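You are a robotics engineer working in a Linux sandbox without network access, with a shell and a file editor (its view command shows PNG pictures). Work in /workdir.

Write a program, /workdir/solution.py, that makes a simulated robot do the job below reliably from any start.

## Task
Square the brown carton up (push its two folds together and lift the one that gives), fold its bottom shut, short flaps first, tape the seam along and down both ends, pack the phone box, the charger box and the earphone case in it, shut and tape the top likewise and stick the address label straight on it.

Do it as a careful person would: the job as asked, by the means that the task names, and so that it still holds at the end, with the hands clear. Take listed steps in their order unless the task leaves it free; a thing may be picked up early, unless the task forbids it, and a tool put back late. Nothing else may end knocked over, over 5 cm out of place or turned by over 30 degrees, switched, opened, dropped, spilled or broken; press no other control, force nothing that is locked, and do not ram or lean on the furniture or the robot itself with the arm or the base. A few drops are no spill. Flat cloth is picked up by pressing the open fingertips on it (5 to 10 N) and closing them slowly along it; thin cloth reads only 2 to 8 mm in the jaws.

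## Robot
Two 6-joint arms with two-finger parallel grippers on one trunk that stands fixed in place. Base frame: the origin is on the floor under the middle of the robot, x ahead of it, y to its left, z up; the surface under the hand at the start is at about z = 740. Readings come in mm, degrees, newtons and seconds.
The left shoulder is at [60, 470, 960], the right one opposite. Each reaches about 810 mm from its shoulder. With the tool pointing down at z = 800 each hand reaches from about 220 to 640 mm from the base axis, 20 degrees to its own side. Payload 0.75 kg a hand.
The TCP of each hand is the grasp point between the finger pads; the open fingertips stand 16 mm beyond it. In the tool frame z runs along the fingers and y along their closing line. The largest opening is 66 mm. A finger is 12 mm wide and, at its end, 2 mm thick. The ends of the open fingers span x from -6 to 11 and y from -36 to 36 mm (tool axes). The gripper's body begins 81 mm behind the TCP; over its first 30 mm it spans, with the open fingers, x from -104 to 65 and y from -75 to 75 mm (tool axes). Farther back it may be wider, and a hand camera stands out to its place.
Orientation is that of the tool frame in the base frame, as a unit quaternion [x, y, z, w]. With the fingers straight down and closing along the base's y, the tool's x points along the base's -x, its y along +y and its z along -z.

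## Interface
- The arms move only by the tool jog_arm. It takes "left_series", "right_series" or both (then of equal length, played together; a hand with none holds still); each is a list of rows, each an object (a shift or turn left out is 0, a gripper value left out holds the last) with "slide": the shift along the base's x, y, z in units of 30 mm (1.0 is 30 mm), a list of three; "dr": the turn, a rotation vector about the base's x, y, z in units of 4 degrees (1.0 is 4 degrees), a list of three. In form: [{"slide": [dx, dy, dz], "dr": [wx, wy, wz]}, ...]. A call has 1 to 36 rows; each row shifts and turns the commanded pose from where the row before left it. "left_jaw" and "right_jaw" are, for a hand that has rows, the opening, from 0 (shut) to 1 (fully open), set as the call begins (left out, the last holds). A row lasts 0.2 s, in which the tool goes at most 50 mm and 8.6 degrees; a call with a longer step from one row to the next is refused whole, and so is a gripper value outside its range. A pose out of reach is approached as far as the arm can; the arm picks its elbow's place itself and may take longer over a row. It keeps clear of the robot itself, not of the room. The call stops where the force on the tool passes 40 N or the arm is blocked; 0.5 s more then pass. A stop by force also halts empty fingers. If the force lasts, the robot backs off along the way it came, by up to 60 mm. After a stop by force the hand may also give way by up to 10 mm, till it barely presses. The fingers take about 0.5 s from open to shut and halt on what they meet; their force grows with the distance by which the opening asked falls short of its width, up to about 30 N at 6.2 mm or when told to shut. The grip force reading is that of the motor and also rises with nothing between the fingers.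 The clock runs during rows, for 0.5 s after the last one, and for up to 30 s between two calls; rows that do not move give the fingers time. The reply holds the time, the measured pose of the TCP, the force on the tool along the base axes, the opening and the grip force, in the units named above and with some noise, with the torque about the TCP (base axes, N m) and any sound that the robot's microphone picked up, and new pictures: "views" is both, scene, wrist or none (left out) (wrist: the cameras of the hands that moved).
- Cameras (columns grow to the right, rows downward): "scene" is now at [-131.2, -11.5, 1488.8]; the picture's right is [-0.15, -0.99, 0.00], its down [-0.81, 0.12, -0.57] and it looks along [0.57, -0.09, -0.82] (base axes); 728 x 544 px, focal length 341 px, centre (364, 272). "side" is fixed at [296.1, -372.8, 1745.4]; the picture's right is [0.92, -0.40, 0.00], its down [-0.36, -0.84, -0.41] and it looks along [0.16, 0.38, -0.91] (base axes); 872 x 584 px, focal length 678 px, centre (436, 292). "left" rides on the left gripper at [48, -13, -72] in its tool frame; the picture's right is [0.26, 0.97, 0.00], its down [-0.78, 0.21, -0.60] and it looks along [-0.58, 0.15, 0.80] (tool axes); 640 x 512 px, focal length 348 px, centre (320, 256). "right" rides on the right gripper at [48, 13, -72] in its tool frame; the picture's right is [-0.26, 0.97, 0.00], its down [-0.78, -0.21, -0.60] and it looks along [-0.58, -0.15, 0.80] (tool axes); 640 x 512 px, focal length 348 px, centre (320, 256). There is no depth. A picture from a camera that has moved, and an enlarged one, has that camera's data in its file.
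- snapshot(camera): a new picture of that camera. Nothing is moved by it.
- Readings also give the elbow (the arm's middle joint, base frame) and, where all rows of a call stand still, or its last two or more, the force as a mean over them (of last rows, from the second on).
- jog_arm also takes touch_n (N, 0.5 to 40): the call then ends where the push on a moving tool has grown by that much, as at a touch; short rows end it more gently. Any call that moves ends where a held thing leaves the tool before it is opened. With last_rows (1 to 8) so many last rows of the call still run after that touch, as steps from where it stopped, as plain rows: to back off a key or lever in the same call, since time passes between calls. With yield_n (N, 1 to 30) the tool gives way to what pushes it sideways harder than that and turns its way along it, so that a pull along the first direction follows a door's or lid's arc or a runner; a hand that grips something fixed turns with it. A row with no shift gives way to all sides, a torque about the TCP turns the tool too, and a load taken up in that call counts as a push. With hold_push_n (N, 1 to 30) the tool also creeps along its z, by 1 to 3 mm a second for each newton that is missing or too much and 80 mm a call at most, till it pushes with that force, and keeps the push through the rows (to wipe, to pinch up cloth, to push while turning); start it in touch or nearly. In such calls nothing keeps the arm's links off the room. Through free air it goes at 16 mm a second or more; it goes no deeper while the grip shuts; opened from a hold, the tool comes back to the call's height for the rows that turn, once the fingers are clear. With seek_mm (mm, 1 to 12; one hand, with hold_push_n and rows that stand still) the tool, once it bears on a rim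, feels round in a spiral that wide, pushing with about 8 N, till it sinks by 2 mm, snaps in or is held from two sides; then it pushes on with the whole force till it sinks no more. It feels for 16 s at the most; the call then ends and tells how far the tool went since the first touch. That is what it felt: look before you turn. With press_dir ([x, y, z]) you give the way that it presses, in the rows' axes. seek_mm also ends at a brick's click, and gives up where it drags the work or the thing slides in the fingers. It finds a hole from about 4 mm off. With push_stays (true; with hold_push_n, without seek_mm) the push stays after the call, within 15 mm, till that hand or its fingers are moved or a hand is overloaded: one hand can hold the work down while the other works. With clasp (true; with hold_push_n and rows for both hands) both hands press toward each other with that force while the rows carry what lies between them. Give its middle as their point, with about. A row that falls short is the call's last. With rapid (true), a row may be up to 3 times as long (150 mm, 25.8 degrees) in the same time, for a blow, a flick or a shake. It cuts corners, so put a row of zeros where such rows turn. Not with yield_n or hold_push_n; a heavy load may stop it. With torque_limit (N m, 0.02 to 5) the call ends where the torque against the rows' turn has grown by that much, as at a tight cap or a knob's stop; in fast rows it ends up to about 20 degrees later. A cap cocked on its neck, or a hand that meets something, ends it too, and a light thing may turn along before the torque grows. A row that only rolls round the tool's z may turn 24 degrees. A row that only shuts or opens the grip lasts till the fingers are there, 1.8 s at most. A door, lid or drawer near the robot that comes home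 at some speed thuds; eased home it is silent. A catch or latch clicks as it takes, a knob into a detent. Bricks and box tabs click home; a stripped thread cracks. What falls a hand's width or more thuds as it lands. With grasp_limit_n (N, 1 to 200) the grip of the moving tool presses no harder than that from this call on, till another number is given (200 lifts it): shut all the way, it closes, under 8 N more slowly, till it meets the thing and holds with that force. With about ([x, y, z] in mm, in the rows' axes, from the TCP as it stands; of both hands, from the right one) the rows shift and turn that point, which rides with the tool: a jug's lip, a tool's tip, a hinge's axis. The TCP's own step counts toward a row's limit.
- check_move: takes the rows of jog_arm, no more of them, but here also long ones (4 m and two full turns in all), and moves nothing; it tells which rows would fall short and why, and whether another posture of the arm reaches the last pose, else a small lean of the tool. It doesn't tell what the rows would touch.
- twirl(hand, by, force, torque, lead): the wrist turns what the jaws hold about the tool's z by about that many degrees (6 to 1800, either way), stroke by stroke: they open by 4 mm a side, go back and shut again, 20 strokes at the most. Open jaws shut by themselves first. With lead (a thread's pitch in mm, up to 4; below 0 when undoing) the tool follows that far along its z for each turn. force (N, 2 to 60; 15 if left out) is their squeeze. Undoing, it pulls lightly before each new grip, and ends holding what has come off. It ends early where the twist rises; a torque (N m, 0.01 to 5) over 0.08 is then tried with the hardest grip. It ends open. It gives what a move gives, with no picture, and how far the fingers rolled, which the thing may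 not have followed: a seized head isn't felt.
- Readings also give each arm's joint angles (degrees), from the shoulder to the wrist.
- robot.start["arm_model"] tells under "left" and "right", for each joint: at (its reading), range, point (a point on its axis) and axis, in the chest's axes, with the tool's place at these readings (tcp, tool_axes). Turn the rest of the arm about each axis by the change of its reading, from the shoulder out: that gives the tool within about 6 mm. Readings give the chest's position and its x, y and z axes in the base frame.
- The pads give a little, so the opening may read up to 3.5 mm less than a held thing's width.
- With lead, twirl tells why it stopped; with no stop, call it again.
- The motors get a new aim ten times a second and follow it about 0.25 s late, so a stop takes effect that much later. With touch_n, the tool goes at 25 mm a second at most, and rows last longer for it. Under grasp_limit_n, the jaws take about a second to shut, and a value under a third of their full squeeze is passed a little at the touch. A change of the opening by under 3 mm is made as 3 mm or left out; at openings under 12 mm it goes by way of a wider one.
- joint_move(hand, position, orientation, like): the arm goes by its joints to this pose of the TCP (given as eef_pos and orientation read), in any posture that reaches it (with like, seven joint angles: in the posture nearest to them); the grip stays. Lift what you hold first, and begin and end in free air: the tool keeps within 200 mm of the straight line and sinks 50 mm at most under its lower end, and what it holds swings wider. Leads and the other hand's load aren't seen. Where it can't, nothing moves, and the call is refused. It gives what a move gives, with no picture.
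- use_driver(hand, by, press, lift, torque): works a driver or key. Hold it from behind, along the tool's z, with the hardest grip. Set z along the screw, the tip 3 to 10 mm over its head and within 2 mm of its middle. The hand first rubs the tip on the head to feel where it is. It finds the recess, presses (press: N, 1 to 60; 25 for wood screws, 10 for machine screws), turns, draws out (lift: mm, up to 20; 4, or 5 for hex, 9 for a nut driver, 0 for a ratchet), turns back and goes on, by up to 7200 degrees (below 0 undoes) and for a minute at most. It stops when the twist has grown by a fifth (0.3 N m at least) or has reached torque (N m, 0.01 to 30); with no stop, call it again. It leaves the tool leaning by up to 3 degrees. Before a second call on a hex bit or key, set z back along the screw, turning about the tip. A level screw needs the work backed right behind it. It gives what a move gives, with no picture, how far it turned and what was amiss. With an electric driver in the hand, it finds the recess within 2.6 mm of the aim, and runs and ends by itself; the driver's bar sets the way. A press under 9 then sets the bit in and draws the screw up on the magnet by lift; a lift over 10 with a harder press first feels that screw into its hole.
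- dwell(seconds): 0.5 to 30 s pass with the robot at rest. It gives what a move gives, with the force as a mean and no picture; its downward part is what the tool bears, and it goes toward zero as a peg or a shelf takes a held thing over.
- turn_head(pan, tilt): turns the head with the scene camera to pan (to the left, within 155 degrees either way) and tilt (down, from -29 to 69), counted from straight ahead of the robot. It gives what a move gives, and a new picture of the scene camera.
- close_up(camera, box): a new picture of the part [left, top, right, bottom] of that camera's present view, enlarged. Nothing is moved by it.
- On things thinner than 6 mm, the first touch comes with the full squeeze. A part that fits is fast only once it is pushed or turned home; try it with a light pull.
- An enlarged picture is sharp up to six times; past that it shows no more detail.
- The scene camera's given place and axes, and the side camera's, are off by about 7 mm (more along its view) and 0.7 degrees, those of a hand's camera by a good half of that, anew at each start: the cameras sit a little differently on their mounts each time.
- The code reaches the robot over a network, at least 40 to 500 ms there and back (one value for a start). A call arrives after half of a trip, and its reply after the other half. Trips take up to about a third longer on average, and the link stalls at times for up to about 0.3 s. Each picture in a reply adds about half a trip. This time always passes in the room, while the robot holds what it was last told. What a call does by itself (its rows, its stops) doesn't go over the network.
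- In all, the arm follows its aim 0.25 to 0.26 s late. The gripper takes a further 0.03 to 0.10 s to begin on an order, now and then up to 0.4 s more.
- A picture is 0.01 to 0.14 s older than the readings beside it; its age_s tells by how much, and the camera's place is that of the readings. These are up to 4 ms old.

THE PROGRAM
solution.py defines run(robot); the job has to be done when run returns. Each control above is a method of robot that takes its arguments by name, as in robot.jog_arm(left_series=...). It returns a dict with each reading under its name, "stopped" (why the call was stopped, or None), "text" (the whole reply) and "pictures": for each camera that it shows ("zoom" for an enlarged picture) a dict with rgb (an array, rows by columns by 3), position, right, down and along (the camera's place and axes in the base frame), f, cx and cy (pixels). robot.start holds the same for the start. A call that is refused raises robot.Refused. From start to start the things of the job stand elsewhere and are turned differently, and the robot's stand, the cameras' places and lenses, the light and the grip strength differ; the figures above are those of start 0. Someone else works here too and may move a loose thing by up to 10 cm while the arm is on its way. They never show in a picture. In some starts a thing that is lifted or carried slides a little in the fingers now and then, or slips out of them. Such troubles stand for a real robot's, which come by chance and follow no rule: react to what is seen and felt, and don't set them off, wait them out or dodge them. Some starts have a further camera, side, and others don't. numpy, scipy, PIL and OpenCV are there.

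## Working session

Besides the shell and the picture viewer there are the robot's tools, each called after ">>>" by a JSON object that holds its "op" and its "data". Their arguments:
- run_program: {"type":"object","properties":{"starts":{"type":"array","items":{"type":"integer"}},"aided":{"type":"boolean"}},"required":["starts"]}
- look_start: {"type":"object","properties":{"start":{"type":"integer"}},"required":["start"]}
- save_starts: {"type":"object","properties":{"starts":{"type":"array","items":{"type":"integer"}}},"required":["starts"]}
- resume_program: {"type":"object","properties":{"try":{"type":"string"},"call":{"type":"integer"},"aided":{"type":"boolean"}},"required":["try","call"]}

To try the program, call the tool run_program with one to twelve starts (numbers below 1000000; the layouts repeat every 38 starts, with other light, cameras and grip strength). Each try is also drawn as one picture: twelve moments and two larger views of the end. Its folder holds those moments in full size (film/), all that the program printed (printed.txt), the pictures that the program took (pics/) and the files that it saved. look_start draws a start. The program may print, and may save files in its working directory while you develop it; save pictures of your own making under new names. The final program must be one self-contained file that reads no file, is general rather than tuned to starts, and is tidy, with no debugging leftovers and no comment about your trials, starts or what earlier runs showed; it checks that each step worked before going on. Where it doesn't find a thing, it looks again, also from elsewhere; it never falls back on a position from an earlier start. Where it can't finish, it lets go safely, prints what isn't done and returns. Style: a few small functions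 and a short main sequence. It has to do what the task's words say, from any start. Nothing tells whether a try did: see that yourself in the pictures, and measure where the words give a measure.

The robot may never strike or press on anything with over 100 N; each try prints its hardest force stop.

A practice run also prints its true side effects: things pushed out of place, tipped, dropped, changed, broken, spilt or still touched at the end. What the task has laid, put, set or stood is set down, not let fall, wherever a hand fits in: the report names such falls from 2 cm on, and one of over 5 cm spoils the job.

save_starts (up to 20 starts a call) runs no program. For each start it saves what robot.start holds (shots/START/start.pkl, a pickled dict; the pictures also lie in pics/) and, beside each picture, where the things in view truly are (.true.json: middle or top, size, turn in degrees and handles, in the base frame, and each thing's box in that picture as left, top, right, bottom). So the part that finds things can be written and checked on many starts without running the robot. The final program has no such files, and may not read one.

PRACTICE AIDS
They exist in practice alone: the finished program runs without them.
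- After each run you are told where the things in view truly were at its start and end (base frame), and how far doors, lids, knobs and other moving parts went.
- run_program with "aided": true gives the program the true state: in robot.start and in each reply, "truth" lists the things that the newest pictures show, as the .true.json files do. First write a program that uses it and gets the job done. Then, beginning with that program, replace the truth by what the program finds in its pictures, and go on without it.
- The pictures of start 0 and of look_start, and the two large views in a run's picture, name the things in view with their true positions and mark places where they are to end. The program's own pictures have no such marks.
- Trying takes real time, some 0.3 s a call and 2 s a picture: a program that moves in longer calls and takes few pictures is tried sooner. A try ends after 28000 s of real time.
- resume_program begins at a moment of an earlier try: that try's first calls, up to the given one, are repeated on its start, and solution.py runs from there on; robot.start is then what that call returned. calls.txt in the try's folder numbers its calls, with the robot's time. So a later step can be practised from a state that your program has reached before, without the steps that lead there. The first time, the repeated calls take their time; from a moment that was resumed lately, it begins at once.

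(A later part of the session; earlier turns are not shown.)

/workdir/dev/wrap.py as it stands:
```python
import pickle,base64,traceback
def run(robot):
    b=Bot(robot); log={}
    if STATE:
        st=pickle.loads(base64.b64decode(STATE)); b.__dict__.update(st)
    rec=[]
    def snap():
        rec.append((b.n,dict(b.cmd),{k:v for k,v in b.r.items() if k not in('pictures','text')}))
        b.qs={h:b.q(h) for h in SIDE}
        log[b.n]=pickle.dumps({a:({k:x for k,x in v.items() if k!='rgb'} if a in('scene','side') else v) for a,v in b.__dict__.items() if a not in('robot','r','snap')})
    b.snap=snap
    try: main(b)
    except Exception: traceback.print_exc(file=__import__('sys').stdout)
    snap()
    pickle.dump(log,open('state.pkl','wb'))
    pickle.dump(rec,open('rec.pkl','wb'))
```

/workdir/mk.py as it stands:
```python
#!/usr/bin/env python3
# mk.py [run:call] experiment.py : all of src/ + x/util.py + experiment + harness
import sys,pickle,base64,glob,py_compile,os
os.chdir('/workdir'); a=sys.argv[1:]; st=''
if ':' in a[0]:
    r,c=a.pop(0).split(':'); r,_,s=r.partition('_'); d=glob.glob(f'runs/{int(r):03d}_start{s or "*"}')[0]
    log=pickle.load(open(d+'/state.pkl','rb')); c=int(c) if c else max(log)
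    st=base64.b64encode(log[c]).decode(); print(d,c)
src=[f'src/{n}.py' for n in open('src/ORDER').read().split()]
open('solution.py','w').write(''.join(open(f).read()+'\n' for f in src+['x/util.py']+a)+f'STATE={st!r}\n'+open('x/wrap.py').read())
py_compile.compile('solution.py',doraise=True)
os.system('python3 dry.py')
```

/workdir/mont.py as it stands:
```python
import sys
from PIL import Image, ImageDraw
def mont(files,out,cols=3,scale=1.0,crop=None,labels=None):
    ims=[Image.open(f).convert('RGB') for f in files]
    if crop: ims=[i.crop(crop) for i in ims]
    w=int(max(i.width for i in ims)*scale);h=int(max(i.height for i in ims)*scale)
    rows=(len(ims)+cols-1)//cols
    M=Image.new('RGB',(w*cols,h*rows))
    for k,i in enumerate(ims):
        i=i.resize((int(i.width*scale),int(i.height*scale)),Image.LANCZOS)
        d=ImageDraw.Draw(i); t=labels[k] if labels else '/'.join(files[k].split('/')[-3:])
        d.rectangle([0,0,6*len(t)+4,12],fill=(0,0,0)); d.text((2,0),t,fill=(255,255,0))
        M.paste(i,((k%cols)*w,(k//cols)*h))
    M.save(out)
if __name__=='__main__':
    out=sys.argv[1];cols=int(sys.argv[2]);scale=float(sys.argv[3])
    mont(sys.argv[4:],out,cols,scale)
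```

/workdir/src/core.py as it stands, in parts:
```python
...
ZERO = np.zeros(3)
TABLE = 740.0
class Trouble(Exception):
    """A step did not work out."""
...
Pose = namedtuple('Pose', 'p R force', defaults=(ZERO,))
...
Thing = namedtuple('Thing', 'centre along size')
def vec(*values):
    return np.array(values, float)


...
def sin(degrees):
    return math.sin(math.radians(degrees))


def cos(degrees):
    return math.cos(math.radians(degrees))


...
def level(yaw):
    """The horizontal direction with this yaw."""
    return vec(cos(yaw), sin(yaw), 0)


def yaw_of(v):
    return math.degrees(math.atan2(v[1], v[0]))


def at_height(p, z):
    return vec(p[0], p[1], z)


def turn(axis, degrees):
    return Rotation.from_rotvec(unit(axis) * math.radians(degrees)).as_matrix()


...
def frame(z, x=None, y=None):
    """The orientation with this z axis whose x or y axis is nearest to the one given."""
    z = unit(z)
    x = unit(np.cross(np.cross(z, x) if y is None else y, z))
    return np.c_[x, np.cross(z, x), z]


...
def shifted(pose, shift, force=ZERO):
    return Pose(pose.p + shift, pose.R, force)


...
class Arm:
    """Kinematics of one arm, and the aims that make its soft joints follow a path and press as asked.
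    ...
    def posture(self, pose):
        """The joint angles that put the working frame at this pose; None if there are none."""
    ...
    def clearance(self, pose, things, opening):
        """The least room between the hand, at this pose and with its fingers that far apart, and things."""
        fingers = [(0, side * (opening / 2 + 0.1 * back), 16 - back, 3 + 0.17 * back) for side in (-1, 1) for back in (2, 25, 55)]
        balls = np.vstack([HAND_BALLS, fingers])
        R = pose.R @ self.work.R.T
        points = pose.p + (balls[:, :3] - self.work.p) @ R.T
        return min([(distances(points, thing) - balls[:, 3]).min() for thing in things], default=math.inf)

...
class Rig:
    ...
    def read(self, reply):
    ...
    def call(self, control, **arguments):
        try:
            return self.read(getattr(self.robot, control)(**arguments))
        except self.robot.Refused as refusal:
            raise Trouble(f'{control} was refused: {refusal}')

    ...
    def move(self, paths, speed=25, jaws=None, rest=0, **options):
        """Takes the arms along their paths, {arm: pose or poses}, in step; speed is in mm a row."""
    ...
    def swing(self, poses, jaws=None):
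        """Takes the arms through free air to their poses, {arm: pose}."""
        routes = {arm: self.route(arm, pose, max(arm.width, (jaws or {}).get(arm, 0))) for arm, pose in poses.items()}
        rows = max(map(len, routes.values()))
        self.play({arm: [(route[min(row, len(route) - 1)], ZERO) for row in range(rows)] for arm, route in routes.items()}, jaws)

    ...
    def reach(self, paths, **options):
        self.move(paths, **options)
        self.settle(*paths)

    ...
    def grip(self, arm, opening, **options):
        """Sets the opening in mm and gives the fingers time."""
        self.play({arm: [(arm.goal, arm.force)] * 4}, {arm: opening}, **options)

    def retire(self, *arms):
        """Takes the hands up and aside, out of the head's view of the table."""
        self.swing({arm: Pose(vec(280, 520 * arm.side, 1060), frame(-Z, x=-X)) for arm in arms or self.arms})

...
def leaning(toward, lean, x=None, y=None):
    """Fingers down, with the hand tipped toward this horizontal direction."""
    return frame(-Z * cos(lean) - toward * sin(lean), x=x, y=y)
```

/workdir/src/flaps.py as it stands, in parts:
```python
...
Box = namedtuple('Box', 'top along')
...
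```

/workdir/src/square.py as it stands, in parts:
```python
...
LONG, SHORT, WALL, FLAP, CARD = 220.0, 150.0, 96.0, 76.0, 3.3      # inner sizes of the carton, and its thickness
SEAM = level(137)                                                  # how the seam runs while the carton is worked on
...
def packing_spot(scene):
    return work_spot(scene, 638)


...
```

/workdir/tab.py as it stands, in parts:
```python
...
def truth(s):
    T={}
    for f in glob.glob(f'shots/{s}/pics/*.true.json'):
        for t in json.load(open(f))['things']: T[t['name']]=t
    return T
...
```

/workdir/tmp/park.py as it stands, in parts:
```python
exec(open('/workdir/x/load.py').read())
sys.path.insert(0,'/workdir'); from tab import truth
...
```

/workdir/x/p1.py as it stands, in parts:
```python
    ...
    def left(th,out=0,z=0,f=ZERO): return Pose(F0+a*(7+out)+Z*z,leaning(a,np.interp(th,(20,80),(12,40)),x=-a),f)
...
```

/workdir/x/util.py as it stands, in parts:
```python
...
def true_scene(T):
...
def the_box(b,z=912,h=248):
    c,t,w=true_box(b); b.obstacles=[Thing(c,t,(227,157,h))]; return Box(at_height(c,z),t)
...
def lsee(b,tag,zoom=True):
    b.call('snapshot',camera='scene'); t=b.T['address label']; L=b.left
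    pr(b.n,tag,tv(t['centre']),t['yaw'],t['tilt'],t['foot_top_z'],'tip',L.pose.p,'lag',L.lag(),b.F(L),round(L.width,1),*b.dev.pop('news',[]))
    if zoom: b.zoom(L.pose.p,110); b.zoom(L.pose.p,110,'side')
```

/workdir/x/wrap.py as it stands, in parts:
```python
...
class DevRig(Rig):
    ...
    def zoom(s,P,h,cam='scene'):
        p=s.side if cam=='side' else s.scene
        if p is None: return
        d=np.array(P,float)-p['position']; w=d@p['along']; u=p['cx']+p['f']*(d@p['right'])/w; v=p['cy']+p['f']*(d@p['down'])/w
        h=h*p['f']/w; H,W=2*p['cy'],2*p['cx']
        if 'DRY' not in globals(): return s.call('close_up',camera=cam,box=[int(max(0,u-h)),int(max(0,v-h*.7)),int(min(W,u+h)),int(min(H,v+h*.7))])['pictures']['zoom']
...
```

```bash
cd /workdir; cat x/util.py x/wrap.py dry.py; cat z.sh hd.sh
```

```text
def tv(x): return np.array(x,float)
def true_flat(b):
    """centre of the flat carton and the direction from its right fold to its left one"""
    w=b.T['back wall']; a=level(yaw_of(w['axis'])-90)
    return at_height(tv(w['centre'])+a*75,TABLE),a
def true_box(b):
    """standing box: centre on the table, t, w"""
    if 'DRY' in globals() and b.T['left wall']['now']<60: return b.dev.get("spot",vec(372,-135,TABLE)),SEAM,np.cross(Z,SEAM)
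    c=b.T['brown carton']; f=tv(c['centre']); t=level(c['yaw']); th=b.T['left wall']['now']
    w=np.cross(Z,t); s=np.sign((tv(b.T['back wall']['centre'])-f)@w)
    m=f+s*w*76.6*sin(th)+t*75*cos(th)
    if t@vec(-.3,1,0)<0: t=-t
    return at_height(m,TABLE),t,np.cross(Z,t)
def flaps(b,tag='',end='bottom'):
    T=b.T; c,t,w=true_box(b)
    print(b.n,tag,'LRFB',[round(T.get(f'{h} {end} flap',{}).get('now',-999)) for h in('left','right','front','back')],'th',T['left wall']['now'],c[:2].round(),round(yaw_of(t)),T['brown carton']['tilt'],*[f"{a.name[0]} lag{(np.c_[t,w,Z].T@a.lag()).round()} F{norm(b.F(a)):.0f}" for a in b.arms])


Scene=namedtuple('Scene','edge mat carton gun feeder goods')
def true_scene(T):
    class B: pass
    B.T=T; lead=T.get('yellow test lead',{'centre':[325,386]})['centre']
    goods={}
    for k in('charger box','phone box','earphone case'):
        t=T[k]; L,W,H=t['size']; goods[k]=Thing(at_height(t['centre'],TABLE),level(t['yaw']+90*(W>L)),(max(L,W),min(L,W),H))
    l=T['address label']; a=level(l['yaw']+90)
    g=T.get('blue tape gun',{'centre':[470,-500,769],'yaw':0}); G=turn(Z,g['yaw'])
    return Scene(lead[0]-85,lead[1]-116,Thing(*true_flat(B),(370,248,12)),Pose(tv(g['centre'])+G@vec(141.5,-50.5,0),G),[Thing(at_height(l['centre'],TABLE)+a*26,a,(120,122,75)),Thing(at_height(l['centre'],TABLE),a,(114,80,75))],goods)
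def survey(b):
    b.retire(); b.call('turn_head',pan=-15,tilt=55); return true_scene(b.T)
def prelude(b):
    for i in range(1 if 'DRY' in globals() else 7):
        sc=survey(b)
        plan=plan_clearing(b,sc)
        if not plan: break
        if take(b,plan[1]): put_down(b,plan[2])
    b.dev['spot']=work_spot(sc); b.dev['scene']=sc
    return sc
def lay_flat(b):
    goal=flat_goal(b.dev['scene'])
    for i in range(6):
        c,a=true_flat(b); print('flat',c,round(yaw_of(a)),'goal',goal[1])
        if norm(c-goal)<12 and abs(wrap(yaw_of(a)-90))<5: break
        drag_flat(b,c,a,goal)
        if 'DRY' in globals(): return goal,Y
    return c,a
def true_base(b):
    if 'DRY' in globals(): return vec(375,-200,TABLE),Y
    b.call('snapshot',camera='scene'); c=b.T['brown carton']; return at_height(tv(c['centre']),TABLE),-level(c['yaw'])
def spot(b): return b.dev['spot']
def the_box(b,z=912,h=248):
    c,t,w=true_box(b); b.obstacles=[Thing(c,t,(227,157,h))]; return Box(at_height(c,z),t)
def true_gun(b,G0):
    t=b.T['blue tape gun']; c=tv(t['centre']); h=tv(t['handles'][0])
    def res(w):
        G=Rotation.from_rotvec(w).as_matrix()@G0; hz=math.hypot(G[0,0],G[1,0])
        return np.r_[c+G@vec(-93.8,-16.9,0)-h,2*(math.degrees(math.acos(np.clip(G[2,2],-1,1)))-t['tilt']),2*hz*wrap(yaw_of(G[:,0])-t['yaw']),w*10]
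    G=Rotation.from_rotvec(least_squares(res,np.zeros(3)).x).as_matrix()@G0
    return Pose(c+G@vec(141.5,-50.5,0),G)
def calib_gun(b):
    if 'DRY' in globals(): return
    h=b.right; g=true_gun(b,h.pose.R); tcp=h.tcp(h.joints); old=h.work
    h.work=Pose(tcp.R.T@(g.p-tcp.p),tcp.R.T@g.R); pr('calib',h.work.p-old.p,turn_between(old.R,h.work.R))
def gsee(b,tag,box,end='bottom'):
    h=b.right; g=true_gun(b,h.pose.R); t=box.along; B=np.c_[t,np.cross(Z,t),Z]; c,t2,_=true_box(b)
    pr(b.n,tag,'r',(B.T@(g.p-box.top-2*Z)).round(),'ax',(B.T@g.R[:,2]*57.3).round()[[0,2]],'al',round(yaw_of((-g.R[2,0],-g.R[:,0]@t))),'e',(B.T@(g.p-h.pose.p)).round(),'lag',(B.T@h.lag()).round(),'box',(B.T@(c-box.top))[:2].round(),' '.join(b.dev.pop('news',[])))
def pr(*a): print(' '.join(' '.join(str(int(v)) for v in x).join('[]') if isinstance(x,np.ndarray) else str(x) for x in a))
def fsee(b,tag):
    c=b.T['brown carton']; pr(b.n,tag,tv(c['centre']),c['yaw'],c['tilt'],'in',tv(b.T['inside']['top']),*[x for a in b.arms for x in (a.name[0],a.lag().round(),b.F(a).round(),round(a.width))])
def psee(b,tag,name,box,arm):
    g=b.T[name]; c,t,w=true_box(b); B=np.c_[t,-w,Z]
    pr(b.n,tag,name[:5],B.T@(tv(g['centre'])-c+TABLE*Z),'tilt',g['tilt'],'box',(B.T@(c-box.top))[:2].round(),round(yaw_of(t)),'LRFB',[round(b.T[f'{h} top flap']['now']) for h in('left','right','front','back')],'lag',(B.T@arm.lag()).round(),round(arm.width))
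def open_box(b):
    b.call('snapshot',camera='scene'); box=the_box(b,838,176); b.obstacles=[b.obstacles[0]._replace(size=(227,230,176))]; return box
def lsee(b,tag,zoom=True):
    b.call('snapshot',camera='scene'); t=b.T['address label']; L=b.left
    pr(b.n,tag,tv(t['centre']),t['yaw'],t['tilt'],t['foot_top_z'],'tip',L.pose.p,'lag',L.lag(),b.F(L),round(L.width,1),*b.dev.pop('news',[]))
    if zoom: b.zoom(L.pose.p,110); b.zoom(L.pose.p,110,'side')
import pickle,base64,traceback,sys
np.set_printoptions(precision=1,suppress=True,linewidth=220)
class DevRig(Rig):
    def __init__(s,robot):
        s.T={}; s.n=0; s.log={}; s.depth=0; s.rec=[]; s.dev={}; s.side=robot.start['pictures'].get('side'); s.scene=robot.start['pictures'].get('scene')
        Rig.__init__(s,robot)
    def read(s,r):
        if 'left_width' in r: s.r={k:v for k,v in r.items() if k not in('pictures','truth')}
        for t in r.get('truth') or []: s.T[t['name'].replace('brown carton ','')]=t
        for l in r['text'].split('\n'):
            if l.startswith('heard'): s.dev.setdefault('news',[]).append(l[7:])
            if l.startswith('heard') and s.dev.get('hear',1) or 'out of reach' in l: print('TEXT',s.n,l[:200])
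        if r.get('stopped'): print('STOP',s.n,r['stopped'][:110])
        if 'scene' in r.get('pictures',{}): s.scene=r['pictures']['scene']
        return Rig.read(s,r)
    def snap(s):
        s.log[s.n]=pickle.dumps({a:({k:x for k,x in v.items() if k!='rgb'} if a in('scene','side') and v else v) for a,v in s.__dict__.items() if a not in('robot','log','rec')})
    def call(s,c,**k):
        s.n+=1; r=Rig.call(s,c,**k)
        s.rec.append((s.n,[(a.goal,a.joints,a.aim,a.force,a.way,a.leads) for a in s.arms]))
        if c!='jog_arm': s.snap()
        return r
    def play(s,*a,**k):
        Rig.play(s,*a,**k); s.snap()
    def F(s,a): return vec(*s.r[a.name+'_wrist_force'])
    def show(s,tag='',*arms):
        print(f'[{s.n}] {tag}',*[f'{a.name[0].upper()}{a.pose.p.round()} lag{a.lag().round()} F{s.F(a).round()} w{a.width:.0f}' for a in arms or s.arms])
    def zoom(s,P,h,cam='scene'):
        p=s.side if cam=='side' else s.scene
        if p is None: return
        d=np.array(P,float)-p['position']; w=d@p['along']; u=p['cx']+p['f']*(d@p['right'])/w; v=p['cy']+p['f']*(d@p['down'])/w
        h=h*p['f']/w; H,W=2*p['cy'],2*p['cx']
        if 'DRY' not in globals(): return s.call('close_up',camera=cam,box=[int(max(0,u-h)),int(max(0,v-h*.7)),int(min(W,u+h)),int(min(H,v+h*.7))])['pictures']['zoom']
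    def carton(s,tag=''):
        T=s.T; c=T.get('brown carton',{})
        print(f'[{s.n}]',tag,'ctn',c.get('centre'),c.get('yaw'),c.get('tilt'),'th',T['left wall']['now'],' '.join(f"{''.join(w[0] if w!='back' else 'k' for w in k.split()[:2])}={t['now']:.0f}" for k,t in sorted(T.items()) if 'flap' in k and abs(t.get('now',0))>=2.5))
class Unp(pickle.Unpickler):
    def find_class(s,m,n): return globals()[n] if m.split('.')[0] not in('numpy','builtins','collections','copyreg') else super().find_class(m,n)
def run(robot):
    import io,types
    sys.modules.setdefault(Arm.__module__,types.ModuleType(Arm.__module__))
    for k,v in list(globals().items()):
        if isinstance(v,type) and v.__module__==Arm.__module__: setattr(sys.modules[Arm.__module__],k,v)
    b=DevRig(robot)
    if STATE:
        st=Unp(io.BytesIO(base64.b64decode(STATE))).load()
        if 'cmd' in st:
            b.T=st['T']; b.n=st['n']; b.side=st['side']; b.scene=st['scene']; b.dev['old']=st
            for a in b.arms:
                p,R=st['cmd'][a.name]; a.aim=Pose(p+8*Z,R@turn(Y,0))
        else: b.__dict__.update(st)
        for a in b.arms: a.__dict__.setdefault('leads',np.array([-FRICTION,FRICTION]))
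    try: main(b)
    except Exception: traceback.print_exc(file=sys.stdout,limit=-4); b.show('end')
    pickle.dump(b.log,open('state.pkl','wb')); pickle.dump(b.rec,open('rec.pkl','wb'))
#!/usr/bin/env python3
"""kinematic dry run of solution.py (ideal arms): only exceptions are printed"""
import sys,io,contextlib,pickle,os
os.chdir('/workdir'); sys.path.insert(0,'.'); from tab import truth
T=list(truth(25).values()); d=pickle.load(open('shots/25/start.pkl','rb'))
G={'__name__':'sol','DRY':True}; exec(compile(open('solution.py').read(),'solution.py','exec'),G); np=G['np']; os.chdir('tmp')
class Fake:
    class Refused(Exception): pass
    start=dict(d,truth=T)
    def __getattr__(s,n): return lambda **k: dict(stopped=None,text='',pictures=dict(d['pictures'],zoom=d['pictures']['scene']))
play=G['Rig'].play; worst={}
def fake(s,tracks,*a,**k):
    for arm,t in tracks.items():
        Q=np.array([q for q,f in t]); w=worst.setdefault(arm.name,[Q.min(0),Q.max(0)]); w[0]=np.minimum(w[0],Q.min(0)); w[1]=np.maximum(w[1],Q.max(0))
        if Q[:,4].min()<12 or Q[:,2].min()<46 or abs(Q[:,[3,5]]).max()>160:
            f=sys._getframe()
            while f.f_code.co_name in('fake','play','move','swing','reach','grip','settle','feel'): f=f.f_back
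            sys.stderr.write(f'  {arm.name} {f.f_code.co_name}:{f.f_lineno} {Q.min(0).round()[2:]} {Q.max(0).round()[2:]}\n')
    play(s,tracks,*a,**k)
    for arm in s.arms: arm.joints=arm.goal
G['Rig'].play=fake
if G['STATE']:
    import base64
    st=G['Unp'](io.BytesIO(base64.b64decode(G['STATE']))).load()
    if 'cmd' in st:
        Fake.start=dict(Fake.start)
        for h in('left','right'): Fake.start[h+'_joint angles']=np.insert(st['qs'][h] if 'qs' in st else G['Arm'](h).postures(G['Pose'](st['cmd'][h][0]+16*st['cmd'][h][1][:,2],st['cmd'][h][1]))[0],2,0)
buf=io.StringIO()
with contextlib.redirect_stdout(buf): G['run'](Fake())
t=buf.getvalue()
if 'Traceback' in t: print(t[t.index('Traceback'):][-900:])
print('dry',*[f'{k}: {v[0].round()} .. {v[1].round()}' for k,v in worst.items()])
#!/bin/bash
# z.sh cols scale [regex] [lastN]: montage of the last run's pictures
cd /workdir; d=${RUN:-$(ls -d runs/* | tail -1)}; rm -f tmp/a.png
f=$(ls $d/pics/*.png 2>/dev/null | grep -E "${3:-zoom}" | grep -v /000_ | tail -n ${4:-100})
[ -z "$f" ] && f=$(ls $d/film/*.png | tail -n 3)
python3 mont.py tmp/a.png $1 $2 $f
#!/bin/bash
# the part of printed.txt that the tool reply cuts off
f=$(ls -d /workdir/runs/* | tail -1)/printed.txt; n=$(wc -c < $f); [ $n -gt 2900 ] && head -c $((n-2850)) $f; echo
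```

>>> {"op": "resume_program", "data": {"try": "099_start25", "call": 439, "aided": true}}

```text
start 25: the program ran to its end; ended at 1037 s after 28 calls; force stops 0; side effects: post label is still touched; picture: runs/101_start25/film.png
truly, at the start (base frame, mm): brown carton middle [430.0, -145.0, 742.0], turned -90.0 degrees; phone box middle [320.0, 80.0, 757.0], turned -88.0 degrees; brown carton inside top [388.0, -145.0, 818.0], turned -90.0 degrees; charger box middle [396.0, 152.0, 757.0], turned 4.0 degrees; earphone case middle [604.0, -40.0, 752.0], turned -114.0 degrees; address label middle [585.0, 80.0, 815.0], turned -90.0 degrees; brown carton back wall middle [430.0, -295.0, 751.0], turned to 178.0 degrees (shut 90.0, open 0.0); brown carton back top flap middle [516.0, -295.0, 751.0], turned to 0.0 degrees (shut 90.0, open 0.0); brown carton back bottom flap middle [344.0, -295.0, 751.0], turned to 0.0 degrees (shut 90.0, open 0.0); brown carton front top flap middle [516.0, -145.0, 742.0], turned to 0.0 degrees (shut 90.0, open 0.0); brown carton left wall middle [430.0, -110.0, 748.0], turned to 2.0 degrees (shut 90.0, open 0.0); brown carton left top flap middle [512.0, -110.0, 748.0], turned to 0.0 degrees (shut 90.0, open 0.0); brown carton front bottom flap middle [344.0, -145.0, 742.0], turned to 0.0 degrees (shut 90.0, open 0.0); brown carton left bottom flap middle [348.0, -110.0, 748.0], turned to 0.0 degrees (shut 90.0, open 0.0); blue tape gun middle [464.0, -543.0, 769.0], turned 5.0 degrees; yellow test lead middle [325.0, 336.0, 743.0]
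truly, at the end (base frame, mm): brown carton middle [328.0, -150.0, 790.0], turned 134.0 degrees; earphone case middle [604.0, -40.0, 752.0], turned -114.0 degrees; address label middle [469.0, 85.0, 906.0], turned -92.0 degrees; brown carton back top flap middle [406.0, -66.0, 838.0], turned to 90.3 degrees (shut 90.0, open 0.0); brown carton right top flap middle [331.0, -40.0, 831.0], turned to 94.0 degrees (shut 90.0, open 0.0); brown carton back wall middle [434.0, -39.0, 790.0], turned to 92.5 degrees (shut 90.0, open 0.0); brown carton right wall middle [303.0, -14.0, 790.0], turned to 87.5 degrees (shut 90.0, open 0.0); brown carton front top flap middle [355.0, -124.0, 838.0], turned to 90.3 degrees (shut 90.0, open 0.0); label feeder middle [611.0, 80.0, 777.0], turned -90.0 degrees; brown carton left top flap middle [431.0, -149.0, 834.0], turned to 90.0 degrees (shut 90.0, open 0.0); brown carton left wall middle [458.0, -175.0, 790.0], turned to 87.5 degrees (shut 90.0, open 0.0); white test lead middle [430.0, 339.0, 742.0]; yellow test lead middle [325.0, 336.0, 743.0]; blue tape gun middle [471.0, -546.0, 769.0], turned 9.0 degrees
truly, parts that move: brown carton back wall turns from 90 (shut) to 0 (open) degrees: 178 at the start, 92.5 to 178 on the way, 92.5 at the end; brown carton back top flap turns from 90 (shut) to 0 (open) degrees: 0 at the start, 0 to 90.3 on the way, 90.3 at the end; brown carton back bottom flap turns from 90 (shut) to 0 (open) degrees: 0 at the start, 0 to 90 on the way, 90 at the end; brown carton front top flap turns from 90 (shut) to 0 (open) degrees: 0 at the start, 0 to 90.3 on the way, 90.3 at the end; brown carton left wall turns from 90 (shut) to 0 (open) degrees: 2 at the start, 2 to 87.5 on the way, 87.5 at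 the end; brown carton left top flap turns from 90 (shut) to 0 (open) degrees: 0 at the start, 0 to 90 on the way, 90 at the end; brown carton front bottom flap turns from 90 (shut) to 0 (open) degrees: 0 at the start, 0 to 0 on the way, 0 at the end; brown carton left bottom flap turns from 90 (shut) to 0 (open) degrees: 0 at the start, 0 to 0 on the way, 0 at the end
449 at [585 80 815] -90.0 0 [814.0, 816.0] tip [547 80 806] lag [-1 0 0] [8 -9 -5] 43.8
454 shut [591 80 828] -90.0 0 [815.0, 841.0] tip [551 80 826] lag [-5 0 -19] [-2 2 6] 0.0
459 pull [562 79 826] -92.0 27 [808.0, 843.0] tip [526 82 823] lag [0 -2 -4] [5 -6 -4] 0.0
461 pull [533 80 836] -92.0 18 [815.0, 857.0] tip [493 80 841] lag [2 0 0] [6 -10 -5] 0.0
464 off [469 85 906] -92.0 55 [860.0, 952.0] tip [443 83 936] lag [2 -3 0] [3 -4 -5] 0.0
```

```bash
cd /workdir; ls runs/101_start25/pics | tr '\n' ' '; ./z.sh 4 0.5 'zoom|left'
```

```text
511_zoom.json 511_zoom.png 516_left.json 516_left.png 521_scene.json 521_scene.png 522_zoom.json 522_zoom.png 523_zoom.json 523_zoom.png 524_left.json 524_left.png 526_scene.json 526_scene.png 527_zoom.json 527_zoom.png 528_zoom.json 528_zoom.png 529_left.json 529_left.png 531_scene.json 531_scene.png 533_scene.json 533_scene.png 534_left.json 534_left.png 536_scene.json 536_scene.png 537_zoom.json 537_zoom.png 538_zoom.json 538_zoom.png 539_left.json 539_left.png 
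```

View /workdir/tmp/a.png

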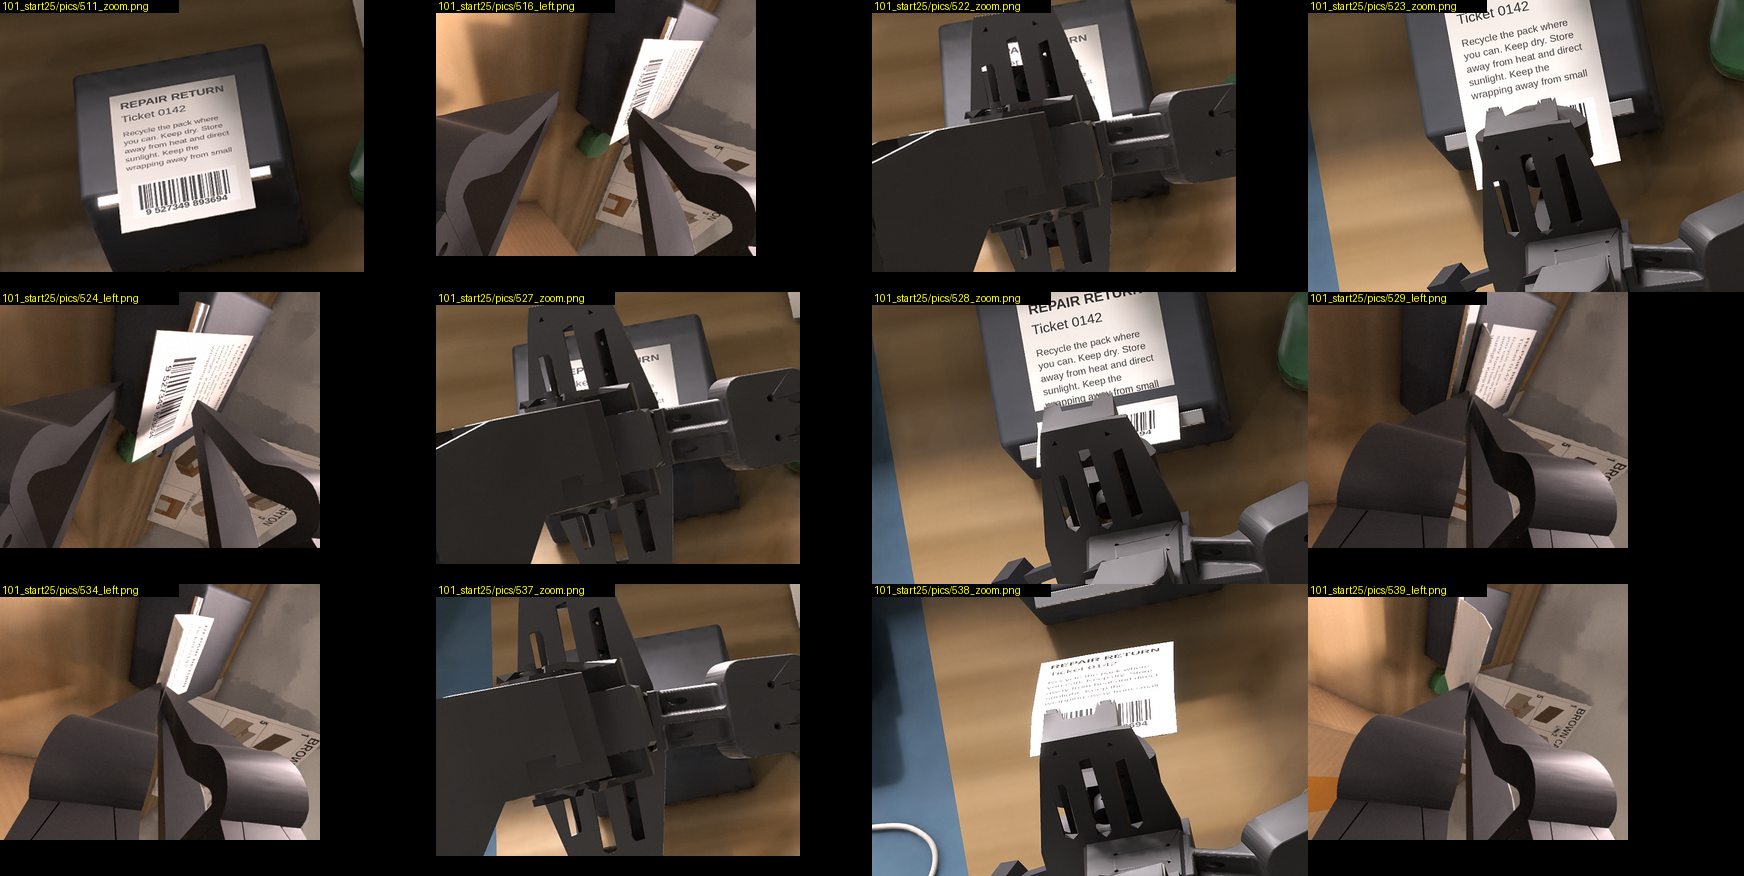

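```bash
cd /workdir; cat x/load.py; cat tab.py; cat > tmp/lab.py <<'E'
exec(open('/workdir/x/load.py').read())
from tab import truth
L=Arm('left')
for s in range(38):
    T={k.replace('brown carton ',''):v for k,v in truth(s).items()}
    try: sc=true_scene(T)
    except Exception as e: print(s,e); continue
    l=sc.feeder[1]; a=l.along; c=packing_spot(sc); box=Thing(c,SEAM,(227,157,102))
    out=[]
    for roll in (1,-1):
        ok=[]
        for p in (10,15,20,25,30,35,40,45,50,55,60):
            M=frame(a*cos(p)-Z*sin(p),x=np.cross(Z,a)*roll); P=Pose(at_height(l.centre,812)-a*42,M)
            ps=[shifted(P,d) for d in (ZERO,-a*35,-a*60+Z*40)]
            qs=[L.posture(x) for x in ps]
            if all(q is not None and q[2]>46 and q[4]>12 and abs(q[[3,5]]).max()<165 for q in qs) and min(L.clearance(x,[box,Thing(vec(0,0,740),X,(380,600,93))],30) for x in ps)>12: ok.append(p)
        out.append(ok[:1]+ok[-1:])
    print(s,l.centre[:2],round(yaw_of(a)),out,end=' | ' if s%2==0 else '\n')
E
python3 tmp/lab.py
```

```text
import sys,pickle,io,glob,types,numpy as np
G={'__name__':'sol'}
exec(''.join(open(f'/workdir/src/{n}.py').read()+'\n' for n in open('/workdir/src/ORDER').read().split())+open('/workdir/x/util.py').read()+'STATE=""\n'+open('/workdir/x/wrap.py').read(),G)
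globals().update({k:v for k,v in G.items() if k!='__name__'})
def rec(run,s="*"): return Unp(open(glob.glob(f"/workdir/runs/{run:03d}_start{s}")[0]+"/rec.pkl","rb")).load()
sys.modules['<run_path>']=types.ModuleType('<run_path>')
def states(run,s="*"):
    log=pickle.load(open(glob.glob(f"/workdir/runs/{run:03d}_start{s}")[0]+"/state.pkl","rb"))
    return {n:Unp(io.BytesIO(v)).load() for n,v in log.items()}
def jac(a,q):
    t0=a.tcp(q); J=[]
    for i in range(6):
        t=a.tcp(q+0.01*np.eye(6)[i]); J.append(np.r_[(t.p-t0.p)/1000,np.radians(turn_between(t0.R,t.R))]/np.radians(0.01))
    return np.array(J)
import json,glob,pickle,numpy as np
def truth(s):
    T={}
    for f in glob.glob(f'shots/{s}/pics/*.true.json'):
        for t in json.load(open(f))['things']: T[t['name']]=t
    return T
if __name__=='__main__':
  for s in range(38):
    T=truth(s)
    for n in ['blue tape gun','brown carton','dust brush']:
        if n in T:
            t=dict(T[n]); t.pop('box',None); t.pop('name'); print(s,n,t)
0 [587. 176.] 36 [[25, 60], [25, 40]] | 1 [611. 140.] 19 [[25, 60], [25, 35]]
2 [629. 101.] 29 [[], []] | 3 [591.  87.] -1 [[35, 60], [20, 60]]
4 [616. 122.] 3 [[25, 60], [10, 60]] | 5 [604. 146.] -5 [[10, 60], [10, 60]]
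6 [585.  89.] 4 [[35, 60], [25, 60]] | 7 [629. 109.] 18 [[30, 50], [25, 30]]
8 [558.   1.] 12 [[], []] | 9 [625. 103.] -1 [[30, 60], [10, 60]]
10 [583. 108.] 1 [[35, 60], [10, 60]] | 11 [561. 123.] 0 [[35, 60], [10, 60]]
12 [585. 130.] 0 [[30, 60], [10, 60]] | 13 [561. 189.] -24 [[35, 60], [35, 60]]
14 [610. 115.] 7 [[30, 60], [20, 60]] | 15 [590.  89.] 3 [[35, 60], [25, 60]]
16 [593. 107.] 14 [[35, 60], [35, 35]] | 17 [556.   3.] -10 [[55, 60], [55, 60]]
18 [625. 133.] 30 [[], []] | 19 [685. 130.] 0 [[30, 55], [10, 55]]
20 [635.  80.] 0 [[35, 60], [20, 60]] | 21 [608. 164.] 1 [[10, 60], [10, 60]]
22 [585.  30.] 0 [[55, 55], [55, 55]] | 23 [522. 107.] -10 [[35, 60], [10, 60]]
24 [562. 104.] -4 [[35, 60], [10, 60]] | 25 [585.  80.] 0 [[35, 60], [25, 60]]
26 [635.  80.] 0 [[35, 60], [20, 60]] | 27 [523. 217.] -4 [[10, 60], [10, 45]]
28 [617. 109.] 18 [[30, 55], [25, 30]] | 29 [635.  80.] 0 [[35, 60], [20, 60]]
30 [585.  80.] 0 [[35, 60], [25, 60]] | 31 [632. 129.] 29 [[], []]
32 [582.  89.] -4 [[35, 60], [10, 60]] | 33 [561. 208.] -25 [[60, 60], [60, 60]]
34 [585.  30.] 0 [[55, 55], [55, 55]] | 35 [653.  78.] 18 [[], []]
36 [604.  99.] -29 [[30, 60], [30, 60]] | 37 [620.  63.] -9 [[35, 60], [10, 60]]
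```

```bash
cd /workdir; cat > src/label.py <<'E'
# ---------------------------------------------------------------- label

LABEL, BITE = (114.0, 76.0), 14.0       # the label's size, and how far onto it the fingertips go
# The left hand on the label's near end: which way up it is, and how far it is swung round in the label's plane.
Pinch = namedtuple('Pinch', 'roll swing')


def on_label(pinch, point, along, slope):
    """The fingertips at a point of the label, whose end they hold bent up by slope."""
    across = np.cross(Z, along)
    return Pose(point, turn(across, slope) @ turn(Z, pinch.swing) @ frame(along, x=across * pinch.roll))


def peeling(pinch, label, slope):
    """The left hand's poses before the label's free end, round it, and having drawn the label off."""
    at = on_label(pinch, label.centre + Z * label.size[2] - label.along * (LABEL[0] / 2 - BITE), label.along, slope)
    return shifted(at, -38 * label.along), at, shifted(at, -45 * label.along + 35 * Z), shifted(at, -50 * label.along + 120 * Z)


def label_place(box):
    return box.top + Z * CARD / 2 + np.cross(Z, box.along) * 22


def laying(pinch, box, height=0.0, back=0.0, slope=28):
    return on_label(pinch, label_place(box) + box.along * (LABEL[0] / 2 - BITE + back) + Z * height, -box.along, slope)


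def choose_pinch(rig, label, box):
    """The flattest way to take the label that keeps the hand off the carton and serves to lay it, too."""
    arm = rig.left

    def easy(pose):
        q = arm.posture(pose)
        return q is not None and q[2] > 48 and q[4] > 14 and np.abs(q[[3, 5]]).max() < 162

    options = [(Pinch(roll, swing), slope) for roll in (1, -1) for swing in range(-50, 31, 10) for slope in range(20, 61, 5)]
    for pinch, slope in sorted(options, key=lambda option: option[1] + 0.4 * abs(option[0].swing)):
        poses = peeling(pinch, label, slope)
        if (all(map(easy, poses + (laying(pinch, box), laying(pinch, box, 90, 40))))
                and min(arm.clearance(pose, rig.obstacles, 30) for pose in poses) > 12):
            return pinch, slope
    raise Trouble('the label is out of reach')
E
echo "core square goods flaps tape flip label" > src/ORDER
cat > tmp/lab.py <<'E'
exec(open('/workdir/x/load.py').read())
from tab import truth
class R_: left=Arm('left')
for s in range(38):
    T={k.replace('brown carton ',''):v for k,v in truth(s).items()}
    sc=true_scene(T)
    l=sc.feeder[1]; a=l.along; c=packing_spot(sc); R_.obstacles=[Thing(c,SEAM,(227,157,102)),Thing(vec(0,0,740),X,(380,600,93))]
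    try: out=choose_pinch(R_,l,Box(at_height(c,838),SEAM)); out=(*out[0],out[1])
    except Trouble: out=None
    print(s,l.centre[:2],round(yaw_of(a)),out,end=' | ' if s%4<3 else '\n')
c=vec(372,-87,740); box=Box(at_height(c,838),SEAM)
print()
for roll in (1,-1):
  for sw in (-50,-30,0,30):
    print(roll,sw,*[R_.left.posture(laying(Pinch(roll,sw),box,h,bk)) for h,bk in((0,0),(90,40))])
E
python3 tmp/lab.py
```

```text
0 [587. 176.] 36 (1, 0, 25) | 1 [611. 140.] 19 (-1, 0, 20) | 2 [629. 101.] 29 (1, -10, 30) | 3 [591.  87.] -1 (-1, 0, 20)
4 [616. 122.] 3 (-1, 0, 20) | 5 [604. 146.] -5 (1, 0, 20) | 6 [585.  89.] 4 (-1, -10, 20) | 7 [629. 109.] 18 (-1, -10, 20)
8 [558.   1.] 12 None | 9 [625. 103.] -1 (-1, 0, 20) | 10 [583. 108.] 1 (-1, 0, 20) | 11 [561. 123.] 0 (-1, 0, 20)
12 [585. 130.] 0 (-1, 0, 20) | 13 [561. 189.] -24 (1, 10, 20) | 14 [610. 115.] 7 (-1, 0, 20) | 15 [590.  89.] 3 (-1, -10, 20)
16 [593. 107.] 14 (-1, -10, 25) | 17 [556.   3.] -10 (1, -50, 20) | 18 [625. 133.] 30 (1, -10, 25) | 19 [685. 130.] 0 (-1, 0, 20)
20 [635.  80.] 0 (-1, 0, 20) | 21 [608. 164.] 1 (1, 0, 20) | 22 [585.  30.] 0 (-1, -30, 20) | 23 [522. 107.] -10 (-1, 0, 20)
24 [562. 104.] -4 (-1, 0, 20) | 25 [585.  80.] 0 (-1, -10, 20) | 26 [635.  80.] 0 (-1, 0, 20) | 27 [523. 217.] -4 (1, 0, 20)
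28 [617. 109.] 18 (-1, -10, 20) | 29 [635.  80.] 0 (-1, 0, 20) | 30 [585.  80.] 0 (-1, -10, 20) | 31 [632. 129.] 29 (1, -10, 25)
32 [582.  89.] -4 (-1, 0, 20) | 33 [561. 208.] -25 (1, 10, 20) | 34 [585.  30.] 0 (-1, -30, 20) | 35 [653.  78.] 18 (-1, -30, 20)
36 [604.  99.] -29 (1, 10, 20) | 37 [620.  63.] -9 (-1, 0, 20) | 
1 -50 [ 49.6  44.   95.7 113.5  49.4 150.6] [ 50.2  26.6 106.9 108.8  46.7 158.2]
1 -30 [ 58.2  37.1 104.7 146.8  31.  126.7] [ 59.8  19.6 113.6 139.6  23.4 136.1]
1 0 [  73.1   37.3  100.1 -119.1   30.4   48. ] [  75.9   21.1  107.5 -101.3   29.3   29.8]
1 30 [ 82.1  51.   74.5 -79.   62.4  14.2] [ 85.   36.   84.  -75.1  66.1   8.8]
-1 -50 [ 49.6  44.   95.7 113.5  49.4 -29.4] [ 50.2  26.6 106.9 108.8  46.7 -21.8]
-1 -30 [ 58.2  37.1 104.7 146.8  31.  -53.3] [ 59.8  19.6 113.6 139.6  23.4 -43.9]
-1 0 [  73.1   37.3  100.1 -119.1   30.4 -132. ] [  75.9   21.1  107.5 -101.3   29.3 -150.2]
-1 30 [  82.1   51.    74.5  -79.    62.4 -165.8] [  85.    36.    84.   -75.1   66.1 -171.2]
```

```bash
cd /workdir; python3 - <<'E'
import re
s=open('src/label.py').read()
s=s.replace("range(-50, 31, 10) for slope in range(20, 61, 5)","range(-60, 31, 10) for slope in range(20, 61, 5)")
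s=s.replace("""def laying(pinch, box, height=0.0, back=0.0, slope=28):
""","""def laying(pinch, box, height=0.0, back=0.0):
    slope = math.degrees(math.asin(min(0.7, 0.42 / cos(pinch.swing))))
""")
s=s.replace("shifted(at, -38 * label.along), at, shifted(at, -45 * label.along + 35 * Z), shifted(at, -50 * label.along + 120 * Z)","shifted(at, -26 * label.along), at, shifted(at, -30 * label.along + 40 * Z), shifted(at, -35 * label.along + 120 * Z)")
s+='''

def take_label(rig, label, box):
    hand = rig.left
    pinch, slope = choose_pinch(rig, label, box); print(pinch, slope)
    before, at, *off = peeling(pinch, label, slope)
    rig.swing({hand: shifted(before, 70 * Z)}, jaws={hand: 36})
    rig.reach({hand: before}); rig.call('snapshot',camera='left')
    rig.reach({hand: at}, speed=10); lsee(rig,'at',0); rig.call('snapshot',camera='left')
    rig.grip(hand, 0); lsee(rig,'shut',0); rig.call('snapshot',camera='left')
    rig.move({hand: off[0]}, speed=6); lsee(rig,'pull',0); rig.call('snapshot',camera='left')
    rig.move({hand: off[1]}, speed=10); lsee(rig,'off',0); rig.call('snapshot',camera='left')
    return pinch


def smoothing(box, along, aside=0.0, height=0.0, force=0.0):
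    """The right hand's fingertips on the label."""
    return Pose(label_place(box) + box.along * along + np.cross(Z, box.along) * aside + Z * (height + 2),
                leaning(-box.along, 25, x=-box.along), -force * Z)


def stick_label(rig, pinch, box):
    left, right = rig.arms
    rig.swing({left: laying(pinch, box, 100)})
    rig.reach({left: laying(pinch, box, 75)}); lsee(rig,'over'); rig.call('snapshot',camera='left')
    rig.move({left: laying(pinch, box, 50, 10)}, speed=8); lsee(rig,'50',0)
    rig.move({left: laying(pinch, box, 30, 4)}, speed=8); lsee(rig,'30',0); rig.call('snapshot',camera='left')
    rig.move({left: laying(pinch, box, 10, 1)}, speed=8); lsee(rig,'10'); rig.call('snapshot',camera='left')
    rig.swing({right: smoothing(box, -45, 0, 60)}, jaws={right: 30})
    rig.reach({right: smoothing(box, -45, 0, 20)})
    rig.move({right: [smoothing(box, -45, 0, 0, 2), smoothing(box, -45, 0, 0, 7)]}, speed=8); lsee(rig,'pressed',0)
    rig.move({right: smoothing(box, 5, 0, 0, 7)}, speed=8); lsee(rig,'wiped')
    rig.move({left: laying(pinch, box, 16, 1)}, jaws={left: 14}, rest=3); lsee(rig,'open',0); rig.call('snapshot',camera='left')
    rig.move({left: laying(pinch, box, 18, 45)}, speed=6); lsee(rig,'out'); rig.call('snapshot',camera='left')
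    rig.move({left: laying(pinch, box, 100, 60)})
    rig.move({right: smoothing(box, 52, 0, 0, 7)}, speed=8); lsee(rig,'wiped',0)
    rig.move({right: [smoothing(box, 52), smoothing(box, 52, 0, 80)]})
    rig.retire(); lsee(rig,'done',0); rig.zoom(box.top,140); rig.zoom(box.top,140,'side')
'''
open('src/label.py','w').write(s)
E
python3 tmp/lab.py 2>&1 | head -10 | cut -c1-200 | grep -E "None|^8"
cat > x/l1.py <<'E'
END='top'
def main(b):
    box=the_box(b,838,102); l=b.T['address label']; lab=Thing(at_height(l['centre'],TABLE),level(l['yaw']+90),(114,76,75))
    stick_label(b,take_label(b,lab,box),box)
E
./mk.py 99:439 x/l1.py
```

```text
8 [558.   1.] 12 (-1, -60, 45) | 9 [625. 103.] -1 (-1, 0, 20) | 10 [583. 108.] 1 (-1, 0, 20) | 11 [561. 123.] 0 (-1, 0, 20)
dry left: [ -13.  -25.   93. -160.   14. -140.] .. [ 70.  47. 116.   0.  94. -13.] right: [ -13.  -25.   81.    0.   63. -112.] .. [ 45.  33. 112.  28.  94. -13.]
runs/099_start25 439  left stick_label:1033 [ 104. -160.   24. -101.] [ 104. -159.   26.  -99.]
```

>>> {"op": "resume_program", "data": {"try": "099_start25", "call": 439, "aided": true}}

```text
start 25: the program ran to its end; ended at 1099 s after 68 calls; force stops 0; side effects: none; picture: runs/102_start25/film.png
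truly, at the start (base frame, mm): brown carton middle [430.0, -145.0, 742.0], turned -90.0 degrees; phone box middle [320.0, 80.0, 757.0], turned -88.0 degrees; brown carton inside top [388.0, -145.0, 818.0], turned -90.0 degrees; charger box middle [396.0, 152.0, 757.0], turned 4.0 degrees; earphone case middle [604.0, -40.0, 752.0], turned -114.0 degrees; address label middle [585.0, 80.0, 815.0], turned -90.0 degrees; brown carton back wall middle [430.0, -295.0, 751.0], turned to 178.0 degrees (shut 90.0, open 0.0); brown carton back top flap middle [516.0, -295.0, 751.0], turned to 0.0 degrees (shut 90.0, open 0.0); brown carton back bottom flap middle [344.0, -295.0, 751.0], turned to 0.0 degrees (shut 90.0, open 0.0); brown carton front top flap middle [516.0, -145.0, 742.0], turned to 0.0 degrees (shut 90.0, open 0.0); brown carton left wall middle [430.0, -110.0, 748.0], turned to 2.0 degrees (shut 90.0, open 0.0); brown carton left top flap middle [512.0, -110.0, 748.0], turned to 0.0 degrees (shut 90.0, open 0.0); brown carton front bottom flap middle [344.0, -145.0, 742.0], turned to 0.0 degrees (shut 90.0, open 0.0); brown carton left bottom flap middle [348.0, -110.0, 748.0], turned to 0.0 degrees (shut 90.0, open 0.0); blue tape gun middle [464.0, -543.0, 769.0], turned 5.0 degrees; yellow test lead middle [325.0, 336.0, 743.0]
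truly, at the end (base frame, mm): brown carton middle [305.0, -124.0, 790.0], turned 131.0 degrees; earphone case middle [604.0, -40.0, 752.0], turned -114.0 degrees; address label middle [341.0, -85.0, 840.0], turned -141.0 degrees; yellow banana plug middle [303.0, 483.0, 746.0], turned 0.0 degrees; yellow banana plug middle [347.0, 483.0, 746.0], turned 0.0 degrees; white usb plug middle [408.0, 481.0, 744.0], turned 0.0 degrees; white usb plug middle [452.0, 481.0, 744.0], turned 0.0 degrees; blue tape gun middle [471.0, -546.0, 769.0], turned 9.0 degrees; yellow test lead middle [325.0, 336.0, 743.0]; white test lead middle [430.0, 339.0, 742.0]; bench meter middle [600.0, 600.0, 790.0], turned -90.0 degrees
truly, parts that move: brown carton back wall turns from 90 (shut) to 0 (open) degrees: 178 at the start, 92.5 to 178 on the way, 92.5 at the end; brown carton back top flap turns from 90 (shut) to 0 (open) degrees: 0 at the start, 0 to 90.3 on the way, 90.2 at the end; brown carton back bottom flap turns from 90 (shut) to 0 (open) degrees: 0 at the start, 0 to 0 on the way, 0 at the end; brown carton front top flap turns from 90 (shut) to 0 (open) degrees: 0 at the start, 0 to 90.3 on the way, 90.2 at the end; brown carton left wall turns from 90 (shut) to 0 (open) degrees: 2 at the start, 2 to 87.5 on the way, 87.5 at the end; brown carton left top flap turns from 90 (shut) to 0 (open) degrees: 0 at the start, 0 to 90 on the way, 89.9 at the end; brown carton front bottom flap turns from 90 (shut) to 0 (open) degrees: 0 at the start, 0 to 0 on the way, 0 at the end; brown carton left bottom flap turns from 90 (shut) to 0 (open) degrees: 0 at the start, 0 to 0 on the way, 0 at the end
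Pinch(roll=-1, swing=-10) 20
450 at [585 80 815] -90.0 0 [814.0, 816.0] tip [542 79 815] lag [0 0 0] [5 -7 -7] 36.0
453 shut [586 80 822] -90.0 2 [815.0, 829.0] tip [543 80 820] lag [-1 0 -5] [3 -5 -5] 0.3
456 pull [550 81 839] -91.0 27 [815.0, 863.0] tip [512 81 855] lag [0 -1 0] [5 -6 -7] 0.3
459 off [542 82 911] -91.0 34 [882.0, 941.0] tip [506 80 932] lag [0 0 2] [2 -3 -5] 0.3
466 over [362 -101 887] -137.0 39 [853.0, 921.0] tip [336 -77 913] lag [-1 -1 1] [1 -2 -5] 0.3
471 50 [358 -98 869] -137.0 33 [840.0, 899.0] tip [330 -72 892] lag [-2 0 -2] [0 -1 2] 0.3
473 30 [362 -107 858] -138.0 19 [840.0, 877.0] tip [332 -76 869] lag [0 0 0] [-3 6 3] 0.3
476 10 [364 -111 849] -138.0 2 [840.0, 858.0] tip [333 -78 850] lag [0 0 0] [-4 7 4] 0.3
486 pressed [364 -112 848] -138.0 0 [839.0, 856.0] tip [334 -79 849] lag [0 1 0] [0 3 2] 0.3
488 wiped [364 -112 848] -138.0 0 [840.0, 856.0] tip [334 -79 850] lag [0 1 0] [-1 4 3] 0.3
492 open [364 -111 850] -138.0 2 [840.0, 860.0] tip [335 -80 859] lag [-1 2 -4] [3 -7 -7] 14.3
495 out [363 -110 840] -138.0 0 [840.0, 840.0] tip [307 -45 859] lag [-3 0 -2] [3 -7 -7] 14.3
501 wiped [341 -85 840] -141.0 0 [840.0, 840.0] tip [296 -33 940] lag [-2 -1 0] [3 -7 -3] 14.3
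505 done [341 -85 840] -141.0 0 [840.0, 840.0] tip [276 517 1060] lag [3 2 0] [2 0 -3] 14.3
```

```bash
cd /workdir; ./z.sh 5 0.45 'zoom|left'
```

```text
(no output)
```

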